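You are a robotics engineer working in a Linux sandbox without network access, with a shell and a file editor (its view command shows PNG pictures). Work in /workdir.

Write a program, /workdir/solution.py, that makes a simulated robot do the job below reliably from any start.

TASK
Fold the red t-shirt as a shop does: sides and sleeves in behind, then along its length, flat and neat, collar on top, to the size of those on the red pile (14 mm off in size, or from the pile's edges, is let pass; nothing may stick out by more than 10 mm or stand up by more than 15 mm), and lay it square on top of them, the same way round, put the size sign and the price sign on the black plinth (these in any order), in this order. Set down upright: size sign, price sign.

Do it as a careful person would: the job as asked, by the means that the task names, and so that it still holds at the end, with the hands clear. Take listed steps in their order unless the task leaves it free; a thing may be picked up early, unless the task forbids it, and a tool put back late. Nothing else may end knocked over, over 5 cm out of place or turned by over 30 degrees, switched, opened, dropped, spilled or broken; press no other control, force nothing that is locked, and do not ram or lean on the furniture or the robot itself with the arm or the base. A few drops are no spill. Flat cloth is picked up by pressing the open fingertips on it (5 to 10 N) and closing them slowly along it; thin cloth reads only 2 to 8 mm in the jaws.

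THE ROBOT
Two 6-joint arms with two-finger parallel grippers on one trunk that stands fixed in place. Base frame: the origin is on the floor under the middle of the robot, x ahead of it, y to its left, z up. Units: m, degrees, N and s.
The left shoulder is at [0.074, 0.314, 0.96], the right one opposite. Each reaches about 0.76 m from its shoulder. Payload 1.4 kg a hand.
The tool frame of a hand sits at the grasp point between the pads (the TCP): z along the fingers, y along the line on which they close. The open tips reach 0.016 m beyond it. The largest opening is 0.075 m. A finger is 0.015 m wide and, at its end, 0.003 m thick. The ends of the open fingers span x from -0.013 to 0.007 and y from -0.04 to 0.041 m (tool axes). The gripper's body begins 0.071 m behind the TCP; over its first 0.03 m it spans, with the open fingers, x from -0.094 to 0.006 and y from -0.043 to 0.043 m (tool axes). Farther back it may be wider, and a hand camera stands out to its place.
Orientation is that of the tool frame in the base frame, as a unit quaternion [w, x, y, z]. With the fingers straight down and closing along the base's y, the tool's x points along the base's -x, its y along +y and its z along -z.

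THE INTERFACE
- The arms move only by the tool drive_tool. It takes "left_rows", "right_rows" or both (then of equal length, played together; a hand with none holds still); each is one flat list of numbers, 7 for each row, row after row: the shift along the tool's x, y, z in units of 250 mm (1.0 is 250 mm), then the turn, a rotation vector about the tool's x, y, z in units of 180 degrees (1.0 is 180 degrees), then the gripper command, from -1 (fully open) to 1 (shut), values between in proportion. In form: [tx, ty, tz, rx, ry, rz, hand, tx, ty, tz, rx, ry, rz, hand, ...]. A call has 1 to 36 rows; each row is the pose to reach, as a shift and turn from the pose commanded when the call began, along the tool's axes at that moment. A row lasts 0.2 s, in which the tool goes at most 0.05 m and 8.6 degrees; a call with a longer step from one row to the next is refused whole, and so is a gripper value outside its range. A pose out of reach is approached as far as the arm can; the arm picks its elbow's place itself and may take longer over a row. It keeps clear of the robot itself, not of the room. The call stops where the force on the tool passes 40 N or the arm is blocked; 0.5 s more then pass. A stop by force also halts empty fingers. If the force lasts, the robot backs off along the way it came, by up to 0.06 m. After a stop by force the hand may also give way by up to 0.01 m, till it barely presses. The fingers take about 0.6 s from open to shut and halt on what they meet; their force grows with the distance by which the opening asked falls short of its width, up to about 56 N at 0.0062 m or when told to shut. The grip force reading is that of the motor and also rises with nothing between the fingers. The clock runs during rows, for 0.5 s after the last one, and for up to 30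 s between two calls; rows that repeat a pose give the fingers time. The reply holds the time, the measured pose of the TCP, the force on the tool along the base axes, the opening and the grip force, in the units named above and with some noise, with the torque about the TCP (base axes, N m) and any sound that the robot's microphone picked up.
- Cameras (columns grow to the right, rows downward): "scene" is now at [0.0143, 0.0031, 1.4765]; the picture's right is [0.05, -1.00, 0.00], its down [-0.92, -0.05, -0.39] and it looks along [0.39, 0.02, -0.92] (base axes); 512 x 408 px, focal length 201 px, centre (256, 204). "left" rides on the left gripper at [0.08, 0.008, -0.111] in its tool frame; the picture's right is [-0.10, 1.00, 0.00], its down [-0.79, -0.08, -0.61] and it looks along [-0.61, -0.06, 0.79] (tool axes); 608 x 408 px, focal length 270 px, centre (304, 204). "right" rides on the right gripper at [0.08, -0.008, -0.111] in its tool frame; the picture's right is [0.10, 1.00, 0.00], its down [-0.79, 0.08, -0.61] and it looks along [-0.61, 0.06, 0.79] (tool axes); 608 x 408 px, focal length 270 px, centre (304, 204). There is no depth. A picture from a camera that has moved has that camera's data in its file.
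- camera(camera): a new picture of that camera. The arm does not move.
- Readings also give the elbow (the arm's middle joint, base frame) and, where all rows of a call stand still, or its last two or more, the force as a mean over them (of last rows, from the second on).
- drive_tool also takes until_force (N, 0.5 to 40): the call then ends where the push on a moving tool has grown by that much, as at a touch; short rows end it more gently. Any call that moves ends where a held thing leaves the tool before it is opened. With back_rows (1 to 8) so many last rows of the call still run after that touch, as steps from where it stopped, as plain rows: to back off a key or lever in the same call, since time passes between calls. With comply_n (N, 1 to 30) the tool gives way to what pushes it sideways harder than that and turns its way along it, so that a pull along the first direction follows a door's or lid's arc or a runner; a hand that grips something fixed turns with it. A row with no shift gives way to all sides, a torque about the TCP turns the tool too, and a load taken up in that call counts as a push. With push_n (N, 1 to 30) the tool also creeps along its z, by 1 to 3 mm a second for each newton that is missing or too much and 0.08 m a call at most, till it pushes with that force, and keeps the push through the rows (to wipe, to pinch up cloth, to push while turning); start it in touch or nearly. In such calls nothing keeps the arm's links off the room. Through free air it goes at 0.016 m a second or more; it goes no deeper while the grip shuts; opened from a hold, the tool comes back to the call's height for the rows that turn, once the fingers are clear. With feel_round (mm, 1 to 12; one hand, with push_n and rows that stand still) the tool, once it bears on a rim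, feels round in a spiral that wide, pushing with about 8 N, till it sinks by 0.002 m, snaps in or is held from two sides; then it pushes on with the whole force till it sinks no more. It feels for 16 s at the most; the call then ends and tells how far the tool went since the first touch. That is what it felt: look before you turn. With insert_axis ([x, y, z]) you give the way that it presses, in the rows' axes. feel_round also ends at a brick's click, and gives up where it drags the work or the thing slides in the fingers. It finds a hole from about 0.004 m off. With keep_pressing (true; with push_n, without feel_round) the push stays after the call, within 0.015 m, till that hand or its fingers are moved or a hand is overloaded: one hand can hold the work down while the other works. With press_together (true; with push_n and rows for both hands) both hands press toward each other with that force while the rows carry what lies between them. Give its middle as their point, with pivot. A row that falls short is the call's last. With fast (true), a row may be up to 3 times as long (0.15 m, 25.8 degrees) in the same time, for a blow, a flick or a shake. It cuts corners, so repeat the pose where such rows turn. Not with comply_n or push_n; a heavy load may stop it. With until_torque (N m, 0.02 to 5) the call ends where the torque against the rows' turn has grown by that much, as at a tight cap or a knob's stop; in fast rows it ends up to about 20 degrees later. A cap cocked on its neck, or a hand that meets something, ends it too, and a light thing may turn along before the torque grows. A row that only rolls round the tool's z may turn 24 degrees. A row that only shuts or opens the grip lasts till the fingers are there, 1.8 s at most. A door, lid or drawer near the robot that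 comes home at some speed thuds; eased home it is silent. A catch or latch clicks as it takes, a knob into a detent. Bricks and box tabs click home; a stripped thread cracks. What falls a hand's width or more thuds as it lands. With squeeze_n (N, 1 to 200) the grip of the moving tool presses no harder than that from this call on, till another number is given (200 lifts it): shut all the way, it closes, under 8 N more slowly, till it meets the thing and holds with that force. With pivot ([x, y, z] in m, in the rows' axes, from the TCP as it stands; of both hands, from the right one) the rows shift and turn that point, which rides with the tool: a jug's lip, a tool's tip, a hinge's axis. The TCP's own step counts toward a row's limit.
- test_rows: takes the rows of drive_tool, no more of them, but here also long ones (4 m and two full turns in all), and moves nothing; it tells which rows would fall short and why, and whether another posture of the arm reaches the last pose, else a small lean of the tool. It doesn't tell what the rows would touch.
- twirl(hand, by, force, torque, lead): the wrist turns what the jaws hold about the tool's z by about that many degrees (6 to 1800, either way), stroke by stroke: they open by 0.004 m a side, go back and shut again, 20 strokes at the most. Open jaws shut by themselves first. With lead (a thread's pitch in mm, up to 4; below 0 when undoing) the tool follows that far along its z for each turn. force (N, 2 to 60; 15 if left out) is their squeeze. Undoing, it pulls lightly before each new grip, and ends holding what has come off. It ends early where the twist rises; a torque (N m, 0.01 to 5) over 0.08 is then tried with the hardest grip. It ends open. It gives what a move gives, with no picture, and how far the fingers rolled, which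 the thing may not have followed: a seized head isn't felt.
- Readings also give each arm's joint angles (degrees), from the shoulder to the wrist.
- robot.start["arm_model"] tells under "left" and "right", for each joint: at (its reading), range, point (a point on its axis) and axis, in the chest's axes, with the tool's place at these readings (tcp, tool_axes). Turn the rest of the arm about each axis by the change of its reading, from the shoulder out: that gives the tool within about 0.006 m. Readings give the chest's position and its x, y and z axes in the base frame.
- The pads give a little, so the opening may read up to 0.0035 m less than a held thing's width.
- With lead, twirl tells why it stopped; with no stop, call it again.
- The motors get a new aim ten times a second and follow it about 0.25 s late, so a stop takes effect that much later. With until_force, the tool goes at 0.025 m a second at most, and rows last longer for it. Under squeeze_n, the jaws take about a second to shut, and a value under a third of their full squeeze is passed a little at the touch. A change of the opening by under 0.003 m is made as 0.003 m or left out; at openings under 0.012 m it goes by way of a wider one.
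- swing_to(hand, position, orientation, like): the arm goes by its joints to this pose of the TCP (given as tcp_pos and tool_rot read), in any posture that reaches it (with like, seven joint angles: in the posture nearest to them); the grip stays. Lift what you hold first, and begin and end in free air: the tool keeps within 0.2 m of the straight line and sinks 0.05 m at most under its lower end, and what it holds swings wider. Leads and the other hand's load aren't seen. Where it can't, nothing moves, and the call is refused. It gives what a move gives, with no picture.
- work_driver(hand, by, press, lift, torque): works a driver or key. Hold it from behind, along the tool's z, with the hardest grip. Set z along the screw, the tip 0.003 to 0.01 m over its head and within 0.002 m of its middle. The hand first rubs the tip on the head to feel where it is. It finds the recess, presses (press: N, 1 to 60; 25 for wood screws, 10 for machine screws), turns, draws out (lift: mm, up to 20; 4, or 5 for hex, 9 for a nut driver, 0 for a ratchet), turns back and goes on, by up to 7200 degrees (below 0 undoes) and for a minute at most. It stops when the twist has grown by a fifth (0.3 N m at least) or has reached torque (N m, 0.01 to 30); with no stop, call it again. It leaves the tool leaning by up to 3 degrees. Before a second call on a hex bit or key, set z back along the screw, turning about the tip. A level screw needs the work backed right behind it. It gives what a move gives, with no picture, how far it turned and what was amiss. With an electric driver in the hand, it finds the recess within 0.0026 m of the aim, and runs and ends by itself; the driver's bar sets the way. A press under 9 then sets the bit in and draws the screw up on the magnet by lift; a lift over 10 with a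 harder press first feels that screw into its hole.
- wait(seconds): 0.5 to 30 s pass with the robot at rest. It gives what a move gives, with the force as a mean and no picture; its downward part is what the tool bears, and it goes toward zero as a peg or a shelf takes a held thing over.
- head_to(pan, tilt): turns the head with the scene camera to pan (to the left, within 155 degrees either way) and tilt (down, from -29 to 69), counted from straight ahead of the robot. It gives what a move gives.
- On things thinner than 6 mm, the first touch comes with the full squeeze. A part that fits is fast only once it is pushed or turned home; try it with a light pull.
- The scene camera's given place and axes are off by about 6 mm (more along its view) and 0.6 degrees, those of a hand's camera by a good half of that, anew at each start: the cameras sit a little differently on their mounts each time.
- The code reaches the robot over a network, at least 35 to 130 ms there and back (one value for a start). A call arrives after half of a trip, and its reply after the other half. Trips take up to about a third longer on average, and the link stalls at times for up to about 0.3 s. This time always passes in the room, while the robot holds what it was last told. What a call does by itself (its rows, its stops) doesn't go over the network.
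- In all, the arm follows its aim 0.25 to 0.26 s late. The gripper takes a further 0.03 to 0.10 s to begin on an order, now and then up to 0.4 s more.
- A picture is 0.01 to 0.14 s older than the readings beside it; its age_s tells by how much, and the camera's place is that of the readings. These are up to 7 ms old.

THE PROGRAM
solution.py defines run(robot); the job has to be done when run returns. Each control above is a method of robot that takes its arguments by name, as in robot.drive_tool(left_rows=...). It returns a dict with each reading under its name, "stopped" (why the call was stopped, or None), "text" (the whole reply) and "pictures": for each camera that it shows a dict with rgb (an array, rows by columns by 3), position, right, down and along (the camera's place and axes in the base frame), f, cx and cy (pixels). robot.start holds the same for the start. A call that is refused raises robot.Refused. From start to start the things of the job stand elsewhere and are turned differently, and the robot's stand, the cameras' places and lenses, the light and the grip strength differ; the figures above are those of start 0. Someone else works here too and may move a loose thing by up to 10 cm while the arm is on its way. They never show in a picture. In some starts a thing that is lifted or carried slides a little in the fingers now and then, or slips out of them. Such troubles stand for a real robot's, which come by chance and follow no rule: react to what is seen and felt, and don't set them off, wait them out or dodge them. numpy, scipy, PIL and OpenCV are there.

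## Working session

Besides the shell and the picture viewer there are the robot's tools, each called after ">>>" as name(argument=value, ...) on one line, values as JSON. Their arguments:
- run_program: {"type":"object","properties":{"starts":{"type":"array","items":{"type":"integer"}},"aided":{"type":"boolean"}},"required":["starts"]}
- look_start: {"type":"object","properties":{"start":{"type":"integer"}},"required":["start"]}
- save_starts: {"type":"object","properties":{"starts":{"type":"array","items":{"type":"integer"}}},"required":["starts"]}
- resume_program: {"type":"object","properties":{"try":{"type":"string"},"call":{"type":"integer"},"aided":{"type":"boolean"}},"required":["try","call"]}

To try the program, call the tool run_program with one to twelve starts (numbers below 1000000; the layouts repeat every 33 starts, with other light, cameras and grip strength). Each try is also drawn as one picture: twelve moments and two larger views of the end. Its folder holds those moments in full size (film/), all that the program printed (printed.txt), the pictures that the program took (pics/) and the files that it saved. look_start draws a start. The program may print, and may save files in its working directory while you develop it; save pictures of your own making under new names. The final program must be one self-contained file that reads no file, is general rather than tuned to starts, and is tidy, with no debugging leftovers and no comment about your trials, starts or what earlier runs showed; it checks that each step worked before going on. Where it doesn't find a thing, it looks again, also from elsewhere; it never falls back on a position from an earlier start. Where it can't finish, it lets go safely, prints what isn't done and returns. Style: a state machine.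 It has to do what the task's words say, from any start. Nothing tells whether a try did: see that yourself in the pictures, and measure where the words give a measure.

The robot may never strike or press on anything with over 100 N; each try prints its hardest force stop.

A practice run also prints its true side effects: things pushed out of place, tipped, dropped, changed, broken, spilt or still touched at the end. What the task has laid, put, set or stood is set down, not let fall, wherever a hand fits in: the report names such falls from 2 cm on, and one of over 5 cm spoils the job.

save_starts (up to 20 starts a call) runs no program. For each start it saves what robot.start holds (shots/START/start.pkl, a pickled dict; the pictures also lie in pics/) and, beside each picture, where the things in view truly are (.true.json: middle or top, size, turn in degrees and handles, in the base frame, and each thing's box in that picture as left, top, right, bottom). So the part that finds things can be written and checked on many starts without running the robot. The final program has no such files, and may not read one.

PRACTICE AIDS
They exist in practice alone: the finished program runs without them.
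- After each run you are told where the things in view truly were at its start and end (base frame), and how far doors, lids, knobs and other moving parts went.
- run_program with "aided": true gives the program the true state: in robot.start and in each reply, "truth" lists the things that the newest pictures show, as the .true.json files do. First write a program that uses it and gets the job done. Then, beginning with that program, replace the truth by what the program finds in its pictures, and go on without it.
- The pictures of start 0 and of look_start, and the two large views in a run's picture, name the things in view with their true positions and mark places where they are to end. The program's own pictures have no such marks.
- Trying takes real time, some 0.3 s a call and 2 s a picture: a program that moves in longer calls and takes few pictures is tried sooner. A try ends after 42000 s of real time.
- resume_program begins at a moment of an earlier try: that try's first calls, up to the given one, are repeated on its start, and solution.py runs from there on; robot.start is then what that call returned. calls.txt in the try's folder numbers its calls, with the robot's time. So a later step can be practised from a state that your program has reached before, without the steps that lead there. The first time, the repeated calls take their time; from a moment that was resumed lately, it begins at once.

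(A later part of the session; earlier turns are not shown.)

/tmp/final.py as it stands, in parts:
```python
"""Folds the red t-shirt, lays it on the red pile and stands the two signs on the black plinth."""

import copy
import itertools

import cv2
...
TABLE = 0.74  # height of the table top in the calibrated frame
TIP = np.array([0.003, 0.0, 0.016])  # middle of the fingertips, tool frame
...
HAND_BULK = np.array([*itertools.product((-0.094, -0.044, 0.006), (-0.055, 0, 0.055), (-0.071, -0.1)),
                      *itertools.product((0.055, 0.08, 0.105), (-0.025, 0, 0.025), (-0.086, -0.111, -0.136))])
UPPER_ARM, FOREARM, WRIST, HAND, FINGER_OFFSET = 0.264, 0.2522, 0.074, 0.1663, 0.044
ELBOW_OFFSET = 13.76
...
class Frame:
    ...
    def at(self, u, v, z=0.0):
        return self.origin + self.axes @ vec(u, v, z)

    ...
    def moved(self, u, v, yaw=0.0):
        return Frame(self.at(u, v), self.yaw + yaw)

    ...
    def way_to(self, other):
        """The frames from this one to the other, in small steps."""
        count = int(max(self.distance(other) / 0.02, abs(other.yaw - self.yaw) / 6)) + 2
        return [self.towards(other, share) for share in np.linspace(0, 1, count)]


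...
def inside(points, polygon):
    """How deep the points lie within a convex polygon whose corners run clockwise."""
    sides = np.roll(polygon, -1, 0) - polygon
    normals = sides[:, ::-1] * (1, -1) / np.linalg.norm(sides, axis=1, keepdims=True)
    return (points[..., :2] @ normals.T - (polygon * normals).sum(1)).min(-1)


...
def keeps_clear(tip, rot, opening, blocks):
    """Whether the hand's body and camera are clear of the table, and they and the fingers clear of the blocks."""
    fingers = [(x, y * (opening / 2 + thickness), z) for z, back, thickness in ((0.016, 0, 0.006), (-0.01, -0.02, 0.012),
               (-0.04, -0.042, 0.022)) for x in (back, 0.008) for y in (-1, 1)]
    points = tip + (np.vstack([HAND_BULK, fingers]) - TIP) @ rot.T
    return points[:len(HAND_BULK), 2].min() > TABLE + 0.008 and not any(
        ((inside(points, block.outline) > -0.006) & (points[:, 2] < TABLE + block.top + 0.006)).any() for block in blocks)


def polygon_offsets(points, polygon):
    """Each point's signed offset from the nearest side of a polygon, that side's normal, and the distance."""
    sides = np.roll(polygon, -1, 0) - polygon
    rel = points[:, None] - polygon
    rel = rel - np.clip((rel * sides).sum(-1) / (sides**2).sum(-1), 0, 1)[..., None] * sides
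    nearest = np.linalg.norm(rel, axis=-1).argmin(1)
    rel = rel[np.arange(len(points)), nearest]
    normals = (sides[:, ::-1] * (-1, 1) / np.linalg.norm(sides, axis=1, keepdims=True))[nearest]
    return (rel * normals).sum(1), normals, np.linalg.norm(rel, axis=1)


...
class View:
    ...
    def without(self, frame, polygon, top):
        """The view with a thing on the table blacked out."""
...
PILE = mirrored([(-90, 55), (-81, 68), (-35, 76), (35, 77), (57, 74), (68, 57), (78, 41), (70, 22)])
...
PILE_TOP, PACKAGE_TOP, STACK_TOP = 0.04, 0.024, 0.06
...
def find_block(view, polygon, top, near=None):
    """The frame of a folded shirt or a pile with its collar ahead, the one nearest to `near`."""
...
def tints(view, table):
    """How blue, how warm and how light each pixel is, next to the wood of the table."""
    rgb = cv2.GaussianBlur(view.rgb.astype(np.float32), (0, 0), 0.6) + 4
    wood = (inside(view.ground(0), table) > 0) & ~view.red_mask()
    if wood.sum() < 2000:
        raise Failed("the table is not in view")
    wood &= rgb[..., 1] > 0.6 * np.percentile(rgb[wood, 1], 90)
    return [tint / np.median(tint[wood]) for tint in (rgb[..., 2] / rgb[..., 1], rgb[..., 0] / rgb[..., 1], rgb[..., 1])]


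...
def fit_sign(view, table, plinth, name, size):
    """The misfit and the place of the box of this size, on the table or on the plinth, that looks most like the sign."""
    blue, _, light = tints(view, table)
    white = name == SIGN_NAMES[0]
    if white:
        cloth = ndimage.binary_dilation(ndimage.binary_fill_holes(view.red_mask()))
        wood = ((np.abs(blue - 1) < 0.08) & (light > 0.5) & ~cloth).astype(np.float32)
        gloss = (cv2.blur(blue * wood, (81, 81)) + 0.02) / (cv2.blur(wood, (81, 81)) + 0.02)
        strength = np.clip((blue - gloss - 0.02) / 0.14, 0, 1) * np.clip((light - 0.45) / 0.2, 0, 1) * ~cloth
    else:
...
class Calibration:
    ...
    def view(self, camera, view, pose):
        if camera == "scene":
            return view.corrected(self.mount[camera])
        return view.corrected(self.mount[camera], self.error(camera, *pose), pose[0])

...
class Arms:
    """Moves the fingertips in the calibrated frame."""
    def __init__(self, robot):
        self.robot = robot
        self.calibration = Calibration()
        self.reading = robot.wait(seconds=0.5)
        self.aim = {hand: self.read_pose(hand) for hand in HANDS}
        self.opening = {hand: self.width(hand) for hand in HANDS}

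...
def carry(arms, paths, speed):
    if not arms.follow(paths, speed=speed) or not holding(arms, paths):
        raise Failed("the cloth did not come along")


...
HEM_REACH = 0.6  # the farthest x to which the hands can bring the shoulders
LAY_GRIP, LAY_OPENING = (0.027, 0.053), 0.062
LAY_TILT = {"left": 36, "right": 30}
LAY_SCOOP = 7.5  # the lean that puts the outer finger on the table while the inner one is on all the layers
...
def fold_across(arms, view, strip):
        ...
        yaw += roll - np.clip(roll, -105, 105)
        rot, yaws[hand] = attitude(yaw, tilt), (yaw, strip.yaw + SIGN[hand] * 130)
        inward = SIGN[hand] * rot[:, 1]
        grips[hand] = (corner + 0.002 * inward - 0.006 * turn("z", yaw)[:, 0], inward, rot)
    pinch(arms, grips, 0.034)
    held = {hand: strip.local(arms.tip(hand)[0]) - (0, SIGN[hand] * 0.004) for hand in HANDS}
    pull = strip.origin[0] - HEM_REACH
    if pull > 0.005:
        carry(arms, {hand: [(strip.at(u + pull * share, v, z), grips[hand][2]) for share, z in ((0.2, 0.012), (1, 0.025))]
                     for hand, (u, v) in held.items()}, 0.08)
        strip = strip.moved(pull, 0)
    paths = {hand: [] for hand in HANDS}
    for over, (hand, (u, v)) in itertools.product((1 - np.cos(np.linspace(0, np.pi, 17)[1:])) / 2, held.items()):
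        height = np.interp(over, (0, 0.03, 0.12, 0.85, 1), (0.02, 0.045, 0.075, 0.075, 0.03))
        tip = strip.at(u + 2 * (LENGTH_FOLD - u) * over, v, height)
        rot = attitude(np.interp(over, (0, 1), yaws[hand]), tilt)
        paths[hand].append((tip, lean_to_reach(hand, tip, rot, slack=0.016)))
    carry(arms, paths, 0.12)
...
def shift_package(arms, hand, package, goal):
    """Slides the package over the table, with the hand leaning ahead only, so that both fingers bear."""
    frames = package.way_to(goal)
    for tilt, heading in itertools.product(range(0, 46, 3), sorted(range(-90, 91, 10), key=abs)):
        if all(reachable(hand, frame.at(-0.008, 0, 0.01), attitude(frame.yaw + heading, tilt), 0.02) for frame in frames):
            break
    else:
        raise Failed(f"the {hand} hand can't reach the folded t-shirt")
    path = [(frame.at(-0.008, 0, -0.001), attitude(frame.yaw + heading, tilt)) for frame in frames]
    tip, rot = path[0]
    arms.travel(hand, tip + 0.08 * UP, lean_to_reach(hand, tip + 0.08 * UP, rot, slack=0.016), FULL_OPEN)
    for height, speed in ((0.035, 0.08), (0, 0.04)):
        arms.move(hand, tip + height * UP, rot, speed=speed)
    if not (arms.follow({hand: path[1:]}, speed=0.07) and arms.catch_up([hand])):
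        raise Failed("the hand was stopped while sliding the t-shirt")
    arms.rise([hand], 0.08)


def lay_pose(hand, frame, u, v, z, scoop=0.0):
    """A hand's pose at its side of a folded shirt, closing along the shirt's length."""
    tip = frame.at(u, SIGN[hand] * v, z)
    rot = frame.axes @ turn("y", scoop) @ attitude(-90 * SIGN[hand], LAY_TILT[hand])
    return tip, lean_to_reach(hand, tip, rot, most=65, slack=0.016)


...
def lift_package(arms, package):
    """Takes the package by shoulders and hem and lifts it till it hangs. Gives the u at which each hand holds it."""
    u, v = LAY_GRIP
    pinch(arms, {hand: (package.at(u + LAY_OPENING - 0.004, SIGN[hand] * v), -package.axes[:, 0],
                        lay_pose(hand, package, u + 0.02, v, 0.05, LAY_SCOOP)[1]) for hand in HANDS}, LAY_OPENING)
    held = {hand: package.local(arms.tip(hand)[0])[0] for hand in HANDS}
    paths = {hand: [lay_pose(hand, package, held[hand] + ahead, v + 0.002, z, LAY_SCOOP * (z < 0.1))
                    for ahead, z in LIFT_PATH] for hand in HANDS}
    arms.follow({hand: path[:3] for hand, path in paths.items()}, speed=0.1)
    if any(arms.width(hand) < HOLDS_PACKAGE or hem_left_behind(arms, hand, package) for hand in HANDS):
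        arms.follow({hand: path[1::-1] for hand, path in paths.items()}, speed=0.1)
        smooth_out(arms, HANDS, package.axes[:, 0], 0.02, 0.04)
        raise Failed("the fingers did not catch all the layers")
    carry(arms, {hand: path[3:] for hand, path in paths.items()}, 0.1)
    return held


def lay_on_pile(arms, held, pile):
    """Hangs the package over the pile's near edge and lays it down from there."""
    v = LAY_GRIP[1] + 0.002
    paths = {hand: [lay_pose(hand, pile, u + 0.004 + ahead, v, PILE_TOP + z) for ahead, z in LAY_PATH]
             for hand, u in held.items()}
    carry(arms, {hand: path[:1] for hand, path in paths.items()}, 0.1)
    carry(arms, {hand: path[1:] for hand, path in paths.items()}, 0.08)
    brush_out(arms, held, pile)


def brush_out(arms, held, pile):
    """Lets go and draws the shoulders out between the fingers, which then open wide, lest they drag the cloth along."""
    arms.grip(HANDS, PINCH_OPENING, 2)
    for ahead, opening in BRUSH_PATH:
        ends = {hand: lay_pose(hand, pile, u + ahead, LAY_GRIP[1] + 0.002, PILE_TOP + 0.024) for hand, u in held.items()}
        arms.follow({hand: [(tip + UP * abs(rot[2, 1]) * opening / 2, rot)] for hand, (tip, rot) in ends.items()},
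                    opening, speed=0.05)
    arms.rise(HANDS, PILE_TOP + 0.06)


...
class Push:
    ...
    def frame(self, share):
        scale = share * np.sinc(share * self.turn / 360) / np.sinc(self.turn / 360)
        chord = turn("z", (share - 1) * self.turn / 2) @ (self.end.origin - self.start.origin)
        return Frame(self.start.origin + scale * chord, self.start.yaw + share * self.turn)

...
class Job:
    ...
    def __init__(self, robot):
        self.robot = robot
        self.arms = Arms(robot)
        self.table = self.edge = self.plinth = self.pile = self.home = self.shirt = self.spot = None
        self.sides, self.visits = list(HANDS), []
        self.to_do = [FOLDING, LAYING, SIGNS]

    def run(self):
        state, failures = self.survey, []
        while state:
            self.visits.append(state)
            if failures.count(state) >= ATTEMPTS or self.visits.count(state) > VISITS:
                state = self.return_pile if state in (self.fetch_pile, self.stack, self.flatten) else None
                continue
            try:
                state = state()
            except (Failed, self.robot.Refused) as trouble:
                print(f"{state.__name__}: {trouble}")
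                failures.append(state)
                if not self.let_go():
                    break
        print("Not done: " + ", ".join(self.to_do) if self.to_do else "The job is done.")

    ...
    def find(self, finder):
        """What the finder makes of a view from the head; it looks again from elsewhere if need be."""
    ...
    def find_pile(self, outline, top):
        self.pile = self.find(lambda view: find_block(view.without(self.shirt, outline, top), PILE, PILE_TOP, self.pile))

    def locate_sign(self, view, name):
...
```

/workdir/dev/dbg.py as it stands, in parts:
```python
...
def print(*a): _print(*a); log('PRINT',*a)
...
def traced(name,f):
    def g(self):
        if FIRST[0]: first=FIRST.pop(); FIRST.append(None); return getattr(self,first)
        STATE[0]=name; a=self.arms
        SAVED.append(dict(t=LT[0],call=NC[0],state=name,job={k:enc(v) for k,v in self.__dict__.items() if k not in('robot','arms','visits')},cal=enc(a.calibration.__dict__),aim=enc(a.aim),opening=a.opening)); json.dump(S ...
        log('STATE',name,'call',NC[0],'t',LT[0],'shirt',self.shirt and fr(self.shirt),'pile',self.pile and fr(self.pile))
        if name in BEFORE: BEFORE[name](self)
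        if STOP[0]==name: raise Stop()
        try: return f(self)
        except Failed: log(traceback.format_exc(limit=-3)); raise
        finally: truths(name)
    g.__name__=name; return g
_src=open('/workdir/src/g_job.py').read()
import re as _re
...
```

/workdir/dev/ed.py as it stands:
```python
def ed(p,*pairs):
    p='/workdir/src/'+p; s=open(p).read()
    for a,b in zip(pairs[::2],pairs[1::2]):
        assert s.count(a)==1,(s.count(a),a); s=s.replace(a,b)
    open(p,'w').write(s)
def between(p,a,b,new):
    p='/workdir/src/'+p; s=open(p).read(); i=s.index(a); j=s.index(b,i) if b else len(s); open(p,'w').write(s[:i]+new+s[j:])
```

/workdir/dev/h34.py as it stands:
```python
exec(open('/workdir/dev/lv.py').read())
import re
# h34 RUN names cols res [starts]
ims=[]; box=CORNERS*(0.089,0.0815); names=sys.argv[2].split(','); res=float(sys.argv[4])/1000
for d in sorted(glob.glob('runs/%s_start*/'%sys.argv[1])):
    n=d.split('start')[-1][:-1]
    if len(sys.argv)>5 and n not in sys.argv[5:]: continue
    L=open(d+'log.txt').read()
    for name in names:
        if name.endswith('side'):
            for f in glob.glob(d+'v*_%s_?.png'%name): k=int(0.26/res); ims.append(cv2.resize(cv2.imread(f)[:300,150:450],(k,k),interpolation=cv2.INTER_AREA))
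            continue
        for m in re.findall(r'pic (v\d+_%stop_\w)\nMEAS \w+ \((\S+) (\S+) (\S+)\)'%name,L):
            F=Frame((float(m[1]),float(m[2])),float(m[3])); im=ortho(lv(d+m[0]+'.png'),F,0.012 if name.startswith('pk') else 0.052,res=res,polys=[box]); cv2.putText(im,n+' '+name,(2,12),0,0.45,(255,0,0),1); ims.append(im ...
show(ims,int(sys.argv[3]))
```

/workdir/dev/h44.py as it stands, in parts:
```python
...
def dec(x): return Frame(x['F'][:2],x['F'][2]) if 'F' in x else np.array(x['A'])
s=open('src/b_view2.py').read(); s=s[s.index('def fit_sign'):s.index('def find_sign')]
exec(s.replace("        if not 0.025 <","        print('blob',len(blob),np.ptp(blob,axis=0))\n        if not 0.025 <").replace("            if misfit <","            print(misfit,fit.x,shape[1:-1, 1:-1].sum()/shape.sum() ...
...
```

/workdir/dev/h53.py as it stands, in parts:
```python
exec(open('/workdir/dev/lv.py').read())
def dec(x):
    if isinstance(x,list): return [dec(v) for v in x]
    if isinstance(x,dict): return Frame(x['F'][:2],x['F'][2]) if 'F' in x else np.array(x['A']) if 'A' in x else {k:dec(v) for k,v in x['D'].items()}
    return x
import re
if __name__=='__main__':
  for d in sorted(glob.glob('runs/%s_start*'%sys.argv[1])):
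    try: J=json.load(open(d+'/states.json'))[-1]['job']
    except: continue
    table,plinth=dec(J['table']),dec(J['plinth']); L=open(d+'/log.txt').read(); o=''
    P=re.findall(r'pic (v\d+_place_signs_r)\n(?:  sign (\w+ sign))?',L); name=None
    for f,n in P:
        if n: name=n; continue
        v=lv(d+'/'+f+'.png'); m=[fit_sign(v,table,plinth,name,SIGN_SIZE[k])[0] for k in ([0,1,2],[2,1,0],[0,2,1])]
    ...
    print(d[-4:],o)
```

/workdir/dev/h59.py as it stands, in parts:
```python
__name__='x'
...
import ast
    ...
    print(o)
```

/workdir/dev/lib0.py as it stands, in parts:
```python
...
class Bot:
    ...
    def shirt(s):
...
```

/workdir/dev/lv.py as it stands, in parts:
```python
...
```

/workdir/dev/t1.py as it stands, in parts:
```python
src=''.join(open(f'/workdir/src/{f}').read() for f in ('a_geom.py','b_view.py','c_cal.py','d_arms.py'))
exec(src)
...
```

```bash
cd /workdir && python3 - <<'E'
exec(open('/workdir/dev/ed.py').read())
between('a_geom.py','    fingers = [(x, y * (opening','def polygon_offsets','''    fingers = [(x, y * (opening / 2 + thickness), z)
               for z, back, thickness in FINGER_SECTIONS for x in (back, 0.008) for y in (-1, 1)]
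    points = tip + (np.vstack([HAND_BULK, fingers]) - TIP) @ rot.T
    hits = ((inside(points, block.outline) > -0.006) & (points[:, 2] < TABLE + block.top + 0.006) for block in blocks)
    return points[:len(HAND_BULK), 2].min() > TABLE + 0.008 and not any(hit.any() for hit in hits)


''')
ed('a_geom.py','UPPER_ARM, FOREARM, WRIST, HAND','FINGER_SECTIONS = ((0.016, 0, 0.006), (-0.01, -0.02, 0.012), (-0.04, -0.042, 0.022))  # z, least x and thickness\nUPPER_ARM, FOREARM, WRIST, HAND',
'''"""Folds the red t-shirt, lays it on the red pile and stands the two signs on the black plinth."""''',
'''"""Folds the red t-shirt, lays it on the red pile and stands the two signs on the black plinth.

The hands and cameras are first calibrated on the open shirt. It takes both hands to lay the folded shirt down flat, so
the pile is slid to where both reach it, and back afterwards. The state machine is the class Job at the end.
"""''')
ed('b_view2.py','''    rgb = cv2.GaussianBlur(view.rgb.astype(np.float32), (0, 0), 0.6) + 4
''','''    red, green, blue = np.moveaxis(cv2.GaussianBlur(view.rgb.astype(np.float32), (0, 0), 0.6) + 4, -1, 0)
''','''    wood &= rgb[..., 1] > 0.6 * np.percentile(rgb[wood, 1], 90)
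    return [tint / np.median(tint[wood]) for tint in (rgb[..., 2] / rgb[..., 1], rgb[..., 0] / rgb[..., 1], rgb[..., 1])]''','''    wood &= green > 0.6 * np.percentile(green[wood], 90)
    return [tint / np.median(tint[wood]) for tint in (blue / green, red / green, green)]''',
'"""The misfit and the place of the box of this size, on the table or on the plinth, that looks most like the sign."""','"""The misfit and the place of the box of this size, on the table or the plinth, that looks most like the sign."""')
ed('e_cloth.py','''        carry(arms, {hand: [(strip.at(u + pull * share, v, z), grips[hand][2]) for share, z in ((0.2, 0.012), (1, 0.025))]
                     for hand, (u, v) in held.items()}, 0.08)''','''        way = ((0.2 * pull, 0.012), (pull, 0.025))
        carry(arms, {hand: [(strip.at(u + back, v, z), grips[hand][2]) for back, z in way]
                     for hand, (u, v) in held.items()}, 0.08)''',
'''    frames = package.way_to(goal)
''','''    frames = [frame.moved(-0.008, 0) for frame in package.way_to(goal)]
''','frame.at(-0.008, 0, 0.01)','frame.at(0, 0, 0.01)','frame.at(-0.008, 0, -0.001)','frame.at(0, 0, -0.001)',
'''LAY_GRIP, LAY_OPENING = (0.027, 0.053), 0.062
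''','''LAY_GRIP, LAY_OPENING = (0.027, 0.053), 0.062  # where the inner finger is set on the package, and the opening
LAY_SPREAD = LAY_GRIP[1] + 0.002  # keeps the cloth taut between the hands
''',
'held[hand] + ahead, v + 0.002, z,','held[hand] + ahead, LAY_SPREAD, z,',
'''    v = LAY_GRIP[1] + 0.002
    paths = {hand: [lay_pose(hand, pile, u + 0.004 + ahead, v, PILE_TOP''','''    paths = {hand: [lay_pose(hand, pile, u + 0.004 + ahead, LAY_SPREAD, PILE_TOP''',
'u + ahead, LAY_GRIP[1] + 0.002, PILE_TOP','u + ahead, LAY_SPREAD, PILE_TOP')
ed('g_job.py','''        self.pile = self.find(lambda view: find_block(view.without(self.shirt, outline, top), PILE, PILE_TOP, self.pile))
''','''        """Finds the bare pile, leaving out the shirt, which has this outline and height by now."""
        def finder(view):
            return find_block(view.without(self.shirt, outline, top), PILE, PILE_TOP, self.pile)

        self.pile = self.find(finder)
''',
'''        self.robot = robot
        self.arms = Arms(robot)
''','''        self.arms = Arms(robot)
        self.troubles = (Failed, robot.Refused, ValueError, spatial.QhullError)  # the last two: too little to fit to
''',
'''            except (Failed, self.robot.Refused) as trouble:
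                print(f"{state''','''            except self.troubles as trouble:
                print(f"{state''',
'''        except (Failed, self.robot.Refused) as trouble:
            print(f"The hands''','''        except self.troubles as trouble:
            print(f"The hands''')
s=open('/workdir/dev/dbg.py').read(); s=s.replace("('robot','arms','visits')","('robot','arms','visits','troubles')"); open('/workdir/dev/dbg.py','w').write(s)
E
python3 dev/final.py /tmp/final.py; dev/fz.sh 0 32 | cut -c1-300 | head -3; dev/b.sh dev/e26.py
```

```text
1645 lines
built
```

>>> run_program(starts=[2310,2314,2318,2323,2324,2330,2331,2332,2334,2335,2338,2341], aided=true)

```text
start 2310: the program ran to its end; ended at 639 s after 304 calls; force stops 0; side effects: none; picture: runs/070_start2310/film.png
truly, at the start (base frame, m): red t-shirt middle [0.572, 0.029, 0.742], its own corners (two of the hem, then the upper outer ends) [[0.392, -0.109, 0.742], [0.387, 0.16, 0.745], [0.655, 0.24, 0.743], [0.663, -0.179, 0.743]], the middle of its top edge [0.732, 0.032, 0.742], 100% lying open; size sign middle [0.403, 0.256, 0.761], turned -17.0 degrees; black plinth top [0.415, -0.34, 0.755], turned -90.0 degrees; price sign middle [0.531, 0.432, 0.761], turned -111.0 degrees; folded red t-shirt middle [0.573, -0.278, 0.77], turned -105.0 degrees; folded red t-shirt middle [0.57, -0.282, 0.75], turned -108.0 degrees
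truly, at the end (base frame, m): red t-shirt middle [0.549, -0.264, 0.791], its own corners (two of the hem, then the upper outer ends) [[0.627, -0.257, 0.792], [0.599, -0.307, 0.79], [0.589, -0.234, 0.794], [0.536, -0.298, 0.785]], the middle of its top edge [0.636, -0.282, 0.783], 29% lying open; size sign middle [0.417, -0.385, 0.776], turned -88.0 degrees; black plinth top [0.415, -0.34, 0.755], turned -90.0 degrees; price sign middle [0.406, -0.299, 0.776], turned 88.0 degrees
The job is done.

start 2314: the program ran to its end; ended at 626 s after 297 calls; force stops 0; side effects: none; picture: runs/070_start2314/film.png
truly, at the start (base frame, m): red t-shirt middle [0.548, 0.011, 0.742], its own corners (two of the hem, then the upper outer ends) [[0.374, -0.135, 0.742], [0.358, 0.134, 0.745], [0.622, 0.225, 0.743], [0.649, -0.191, 0.743]], the middle of its top edge [0.708, 0.021, 0.742], 100% lying open; size sign middle [0.422, 0.242, 0.761], turned 159.0 degrees; black plinth top [0.365, -0.34, 0.755], turned -90.0 degrees; price sign middle [0.643, 0.322, 0.761], turned -140.0 degrees
truly, at the end (base frame, m): red t-shirt middle [0.572, -0.283, 0.791], its own corners (two of the hem, then the upper outer ends) [[0.631, -0.256, 0.79], [0.652, -0.308, 0.792], [0.58, -0.23, 0.795], [0.594, -0.304, 0.785]], the middle of its top edge [0.654, -0.272, 0.785], 29% lying open; size sign middle [0.355, -0.302, 0.776], turned 88.0 degrees; black plinth top [0.365, -0.34, 0.755], turned -90.0 degrees; price sign middle [0.355, -0.386, 0.776], turned 88.0 degrees
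fold_length: the cloth did not come along
The job is done.

start 2318: the program ran to its end; ended at 747 s after 352 calls; force stops 0; side effects: none; picture: runs/070_start2318/film.png
truly, at the start (base frame, m): red t-shirt middle [0.545, -0.064, 0.742], its own corners (two of the hem, then the upper outer ends) [[0.355, -0.188, 0.742], [0.371, 0.08, 0.745], [0.644, 0.139, 0.743], [0.62, -0.278, 0.743]], the middle of its top edge [0.705, -0.074, 0.742], 100% lying open; size sign middle [0.438, 0.274, 0.761], turned -99.0 degrees; black plinth top [0.415, -0.44, 0.755], turned -90.0 degrees; price sign middle [0.478, 0.122, 0.761], turned 170.0 degrees
truly, at the end (base frame, m): red t-shirt middle [0.564, -0.52, 0.791], its own corners (two of the hem, then the upper outer ends) [[0.63, -0.532, 0.792], [0.61, -0.565, 0.789], [0.599, -0.489, 0.794], [0.569, -0.56, 0.788]], the middle of its top edge [0.644, -0.553, 0.782], 29% lying open; size sign middle [0.416, -0.487, 0.776], turned 94.0 degrees; black plinth top [0.415, -0.44, 0.755], turned -90.0 degrees; price sign middle [0.42, -0.399, 0.776], turned -87.0 degrees; folded red t-shirt middle [0.569, -0.526, 0.77], turned -108.0 degrees; folded red t-shirt middle [0.566, -0.537, 0.75], turned -106.0 degrees
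The job is done.

start 2323: the program ran to its end; ended at 679 s after 319 calls; force stops 0; side effects: none; picture: runs/070_start2323/film.png
truly, at the start (base frame, m): red t-shirt middle [0.573, -0.032, 0.742], its own corners (two of the hem, then the upper outer ends) [[0.416, -0.194, 0.742], [0.372, 0.072, 0.745], [0.626, 0.189, 0.743], [0.694, -0.224, 0.743]], the middle of its top edge [0.732, -0.006, 0.742], 100% lying open; size sign middle [0.374, 0.251, 0.761], turned -173.0 degrees; black plinth top [0.415, -0.39, 0.755], turned -90.0 degrees; price sign middle [0.435, 0.171, 0.761], turned -61.0 degrees
truly, at the end (base frame, m): red t-shirt middle [0.615, -0.375, 0.792], its own corners (two of the hem, then the upper outer ends) [[0.682, -0.359, 0.791], [0.683, -0.403, 0.79], [0.639, -0.325, 0.795], [0.597, -0.396, 0.785]], the middle of its top edge [0.697, -0.385, 0.782], 27% lying open; size sign middle [0.417, -0.425, 0.776], turned 92.0 degrees; black plinth top [0.415, -0.39, 0.755], turned -90.0 degrees; price sign middle [0.418, -0.346, 0.776], turned 90.0 degrees
The job is done.

start 2324: the program ran to its end; ended at 698 s after 329 calls; force stops 0; side effects: none; picture: runs/070_start2324/film.png
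truly, at the start (base frame, m): red t-shirt middle [0.523, -0.073, 0.742], its own corners (two of the hem, then the upper outer ends) [[0.335, -0.2, 0.742], [0.346, 0.069, 0.745], [0.619, 0.132, 0.743], [0.601, -0.286, 0.743]], the middle of its top edge [0.683, -0.08, 0.742], 100% lying open; size sign middle [0.335, 0.18, 0.761], turned 16.0 degrees; black plinth top [0.365, -0.44, 0.755], turned -90.0 degrees; price sign middle [0.546, 0.223, 0.761], turned -72.0 degrees; folded red t-shirt middle [0.573, -0.435, 0.77], turned -75.0 degrees; folded red t-shirt middle [0.57, -0.427, 0.75], turned -77.0 degrees
truly, at the end (base frame, m): red t-shirt middle [0.564, -0.426, 0.791], its own corners (two of the hem, then the upper outer ends) [[0.623, -0.401, 0.789], [0.634, -0.446, 0.795], [0.586, -0.39, 0.794], [0.58, -0.453, 0.788]], the middle of its top edge [0.651, -0.427, 0.782], 29% lying open; size sign middle [0.364, -0.395, 0.776], turned -91.0 degrees; black plinth top [0.365, -0.44, 0.755], turned -90.0 degrees; price sign middle [0.364, -0.481, 0.776], turned -90.0 degrees
The job is done.

start 2330: the program ran to its end; ended at 703 s after 323 calls; force stops 0; side effects: none; picture: runs/070_start2330/film.png
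truly, at the start (base frame, m): red t-shirt middle [0.543, -0.04, 0.742], its own corners (two of the hem, then the upper outer ends) [[0.353, -0.165, 0.742], [0.368, 0.104, 0.745], [0.642, 0.164, 0.743], [0.619, -0.254, 0.743]], the middle of its top edge [0.703, -0.049, 0.742], 100% lying open; size sign middle [0.423, 0.208, 0.761], turned -69.0 degrees; black plinth top [0.415, -0.49, 0.755], turned -90.0 degrees; price sign middle [0.506, 0.129, 0.761], turned -42.0 degrees
truly, at the end (base frame, m): red t-shirt middle [0.671, -0.438, 0.79], its own corners (two of the hem, then the upper outer ends) [[0.747, -0.439, 0.79], [0.728, -0.481, 0.792], [0.702, -0.403, 0.795], [0.683, -0.473, 0.785]], the middle of its top edge [0.756, -0.443, 0.791], 30% lying open; size sign middle [0.412, -0.533, 0.776], turned -88.0 degrees; black plinth top [0.415, -0.49, 0.755], turned -90.0 degrees; price sign middle [0.412, -0.447, 0.776], turned -88.0 degrees
The job is done.

start 2331: the program ran to its end; ended at 676 s after 320 calls; force stops 0; side effects: none; picture: runs/070_start2331/film.png
truly, at the start (base frame, m): red t-shirt middle [0.547, -0.03, 0.742], its own corners (two of the hem, then the upper outer ends) [[0.382, -0.186, 0.742], [0.349, 0.081, 0.745], [0.608, 0.189, 0.743], [0.659, -0.226, 0.743]], the middle of its top edge [0.706, -0.01, 0.742], 100% lying open; size sign middle [0.392, 0.349, 0.761], turned -58.0 degrees; black plinth top [0.365, -0.39, 0.755], turned -90.0 degrees; price sign middle [0.339, 0.271, 0.761], turned 123.0 degrees
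truly, at the end (base frame, m): red t-shirt middle [0.537, -0.429, 0.791], its own corners (two of the hem, then the upper outer ends) [[0.597, -0.459, 0.791], [0.574, -0.489, 0.789], [0.577, -0.404, 0.796], [0.534, -0.441, 0.786]], the middle of its top edge [0.614, -0.476, 0.782], 30% lying open; size sign middle [0.361, -0.43, 0.776], turned -90.0 degrees; black plinth top [0.365, -0.39, 0.755], turned -90.0 degrees; price sign middle [0.361, -0.343, 0.776], turned 90.0 degrees; folded red t-shirt middle [0.548, -0.434, 0.77], turned -124.0 degrees
The job is done.

start 2332: the program ran to its end; ended at 736 s after 343 calls; force stops 1, the hardest at 40 N; side effects: none; picture: runs/070_start2332/film.png
truly, at the start (base frame, m): red t-shirt middle [0.473, -0.021, 0.742], its own corners (two of the hem, then the upper outer ends) [[0.327, -0.194, 0.742], [0.265, 0.068, 0.745], [0.511, 0.202, 0.743], [0.607, -0.205, 0.743]], the middle of its top edge [0.63, 0.016, 0.742], 100% lying open; size sign middle [0.247, 0.277, 0.761], turned -47.0 degrees; black plinth top [0.265, -0.39, 0.755], turned -90.0 degrees; price sign middle [0.406, 0.27, 0.761], turned -65.0 degrees
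truly, at the end (base frame, m): red t-shirt middle [0.393, -0.474, 0.791], its own corners (two of the hem, then the upper outer ends) [[0.452, -0.474, 0.79], [0.447, -0.516, 0.792], [0.418, -0.43, 0.794], [0.393, -0.474, 0.785]], the middle of its top edge [0.475, -0.49, 0.782], 29% lying open; size sign middle [0.255, -0.43, 0.776], turned -93.0 degrees; black plinth top [0.265, -0.39, 0.755], turned -90.0 degrees; price sign middle [0.266, -0.348, 0.776], turned 89.0 degrees; folded red t-shirt middle [0.407, -0.487, 0.75], turned -97.0 degrees
The job is done.

start 2334: the program ran to its end; ended at 616 s after 298 calls; force stops 0; side effects: none; picture: runs/070_start2334/film.png
truly, at the start (base frame, m): red t-shirt middle [0.551, -0.027, 0.742], its own corners (two of the hem, then the upper outer ends) [[0.386, -0.182, 0.742], [0.354, 0.085, 0.745], [0.613, 0.191, 0.743], [0.662, -0.224, 0.743]], the middle of its top edge [0.71, -0.008, 0.742], 100% lying open; size sign middle [0.398, 0.301, 0.761], turned 91.0 degrees; black plinth top [0.365, -0.39, 0.755], turned -90.0 degrees; price sign middle [0.441, 0.371, 0.761], turned 8.0 degrees; folded red t-shirt middle [0.567, -0.373, 0.77], turned -63.0 degrees; folded red t-shirt middle [0.562, -0.367, 0.75], turned -66.0 degrees
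truly, at the end (base frame, m): red t-shirt middle [0.557, -0.366, 0.791], its own corners (two of the hem, then the upper outer ends) [[0.613, -0.325, 0.791], [0.615, -0.38, 0.789], [0.576, -0.325, 0.795], [0.557, -0.379, 0.785]], the middle of its top edge [0.643, -0.351, 0.782], 30% lying open; size sign middle [0.366, -0.347, 0.776], turned -90.0 degrees; black plinth top [0.365, -0.39, 0.755], turned -90.0 degrees; price sign middle [0.367, -0.431, 0.776], turned -93.0 degrees
The job is done.

start 2335: the program ran to its end; ended at 642 s after 313 calls; force stops 0; side effects: none; picture: runs/070_start2335/film.png
truly, at the start (base frame, m): red t-shirt middle [0.473, -0.074, 0.742], its own corners (two of the hem, then the upper outer ends) [[0.291, -0.209, 0.742], [0.29, 0.06, 0.745], [0.56, 0.135, 0.743], [0.561, -0.283, 0.743]], the middle of its top edge [0.633, -0.074, 0.742], 100% lying open; size sign middle [0.357, 0.118, 0.761], turned -39.0 degrees; black plinth top [0.315, -0.44, 0.755], turned -90.0 degrees; price sign middle [0.593, 0.217, 0.761], turned 30.0 degrees; folded red t-shirt middle [0.498, -0.396, 0.77], turned -60.0 degrees; folded red t-shirt middle [0.492, -0.393, 0.75], turned -63.0 degrees
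truly, at the end (base frame, m): red t-shirt middle [0.492, -0.391, 0.79], its own corners (two of the hem, then the upper outer ends) [[0.554, -0.36, 0.791], [0.572, -0.415, 0.789], [0.493, -0.353, 0.794], [0.506, -0.424, 0.785]], the middle of its top edge [0.58, -0.367, 0.782], 29% lying open; size sign middle [0.32, -0.484, 0.776], turned -87.0 degrees; black plinth top [0.315, -0.44, 0.755], turned -90.0 degrees; price sign middle [0.319, -0.399, 0.776], turned -89.0 degrees; folded red t-shirt middle [0.502, -0.394, 0.77], turned -77.0 degrees; folded red t-shirt middle [0.5, -0.391, 0.75], turned -75.0 degrees
The job is done.

start 2338: the program ran to its end; ended at 682 s after 325 calls; force stops 0; side effects: none; picture: runs/070_start2338/film.png
truly, at the start (base frame, m): red t-shirt middle [0.491, -0.068, 0.742], its own corners (two of the hem, then the upper outer ends) [[0.327, -0.225, 0.742], [0.293, 0.042, 0.745], [0.551, 0.151, 0.743], [0.604, -0.264, 0.743]], the middle of its top edge [0.65, -0.047, 0.742], 100% lying open; size sign middle [0.331, 0.229, 0.761], turned -93.0 degrees; black plinth top [0.365, -0.44, 0.755], turned -90.0 degrees; price sign middle [0.479, 0.279, 0.761], turned 0.0 degrees
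truly, at the end (base frame, m): red t-shirt middle [0.573, -0.434, 0.791], its own corners (two of the hem, then the upper outer ends) [[0.637, -0.423, 0.791], [0.632, -0.46, 0.791], [0.609, -0.401, 0.794], [0.594, -0.478, 0.789]], the middle of its top edge [0.657, -0.443, 0.782], 28% lying open; size sign middle [0.364, -0.398, 0.776], turned 89.0 degrees; black plinth top [0.365, -0.44, 0.755], turned -90.0 degrees; price sign middle [0.362, -0.481, 0.776], turned -90.0 degrees
The job is done.

start 2341: the program ran to its end; ended at 634 s after 296 calls; force stops 0; side effects: none; picture: runs/070_start2341/film.png
truly, at the start (base frame, m): red t-shirt middle [0.51, 0.028, 0.742], its own corners (two of the hem, then the upper outer ends) [[0.32, -0.097, 0.742], [0.335, 0.172, 0.745], [0.609, 0.232, 0.743], [0.586, -0.186, 0.743]], the middle of its top edge [0.67, 0.019, 0.742], 100% lying open; size sign middle [0.4, 0.465, 0.761], turned -28.0 degrees; black plinth top [0.365, -0.34, 0.755], turned -90.0 degrees; price sign middle [0.527, 0.283, 0.761], turned 75.0 degrees; folded red t-shirt middle [0.522, -0.304, 0.77], turned -96.0 degrees; folded red t-shirt middle [0.518, -0.306, 0.75], turned -99.0 degrees
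truly, at the end (base frame, m): red t-shirt middle [0.511, -0.29, 0.791], its own corners (two of the hem, then the upper outer ends) [[0.57, -0.284, 0.79], [0.568, -0.307, 0.79], [0.556, -0.261, 0.794], [0.513, -0.344, 0.79]], the middle of its top edge [0.582, -0.31, 0.782], 27% lying open; size sign middle [0.369, -0.298, 0.776], turned -90.0 degrees; black plinth top [0.365, -0.34, 0.755], turned -90.0 degrees; price sign middle [0.37, -0.383, 0.776], turned -90.0 degrees
The job is done.
```

```bash
cd /workdir; python3 dev/h58.py 070 | sed 's/| pk[^|]*//'; python3 dev/h59.py 070 | cut -c1-14,50-150; python3 dev/h34.py 070 pk,final 6 0.8
```

```text
070 2310 mid  -6 neck  83 n-m  89 hem  68  52 
070 2314 mid -15 neck  67 n-m  82 hem  46  60 
070 2318 mid  -6 neck  78 n-m  85 hem  60  51 
070 2323 mid  -5 neck  76 n-m  82 hem  60  63 
070 2324 mid  -4 neck  82 n-m  86 hem  56  65 
070 2330 mid  -6 neck  78 n-m  85 hem  68  55 
070 2331 mid -11 neck  79 n-m  90 hem  55  53 
070 2332 mid -19 neck  64 n-m  83 hem  40  41 | laid cu -22 near -99 min -100 far  75 sh 66 59 L 176 | final cu -13 near -88 min -88 far  84 sh 82 77 L 172
070 2334 mid  -4 neck  83 n-m  87 hem  61  50 
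070 2335 mid -10 neck  82 n-m  92 hem  58  63 
070 2338 mid  -3 neck  81 n-m  84 hem  61  57 
070 2341 mid   2 neck  75 n-m  73 hem  61  61 
070_start2310 _u n-m  91 z  5 top 34 | stack n-m  89 z  3 top 33 | flatte n-m  89 z  3 top 26 | end n-m  89 z  3 to
070_start2314 _u n-m  91 z  2 top 34 | stack n-m  82 z  6 top 29 | flatte n-m  82 z  5 top 26 | end n-m  83 z  5 to
070_start2318 _u n-m  89 z  2 top 35 | stack n-m  85 z  2 top 35 | flatte n-m  85 z  2 top 27 | end n-m  87 z  2 to
070_start2323 _u n-m  75 z  8 top 42 | stack n-m  83 z  2 top 42 | flatte n-m  82 z  2 top 31 | end n-m  83 z  2 to
070_start2324 _u n-m  87 z  2 top 37 | stack n-m  85 z  2 top 33 | flatte n-m  86 z  2 top 28 | end n-m  87 z  2 to
070_start2330 _u n-m  85 z 21 top 36 | stack n-m  85 z 12 top 32 | flatte n-m  85 z 11 top 29 | end n-m  85 z 11 to
070_start2331 _u n-m  89 z  2 top 33 | stack n-m  89 z  2 top 33 | flatte n-m  90 z  2 top 28 | end n-m  90 z  2 to
070_start2332 _u n-m  89 z  3 top 36 | stack n-m  83 z  2 top 37 | flatte n-m  83 z  2 top 28 | end n-m  84 z  2 to
070_start2334 _u n-m  89 z  2 top 35 | stack n-m  85 z  2 top 35 | flatte n-m  87 z  2 top 27 | end n-m  87 z  2 to
070_start2335 _u n-m  89 z  2 top 37 | stack n-m  89 z  2 top 31 | flatte n-m  92 z  2 top 28 | end n-m  91 z  2 to
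070_start2338 _u n-m  87 z  3 top 32 | stack n-m  84 z  2 top 32 | flatte n-m  84 z  2 top 28 | end n-m  84 z  2 to
070_start2341 _u n-m  91 z  3 top 40 | stack n-m  74 z  2 top 40 | flatte n-m  74 z  2 top 31 | end n-m  74 z  2 to
```

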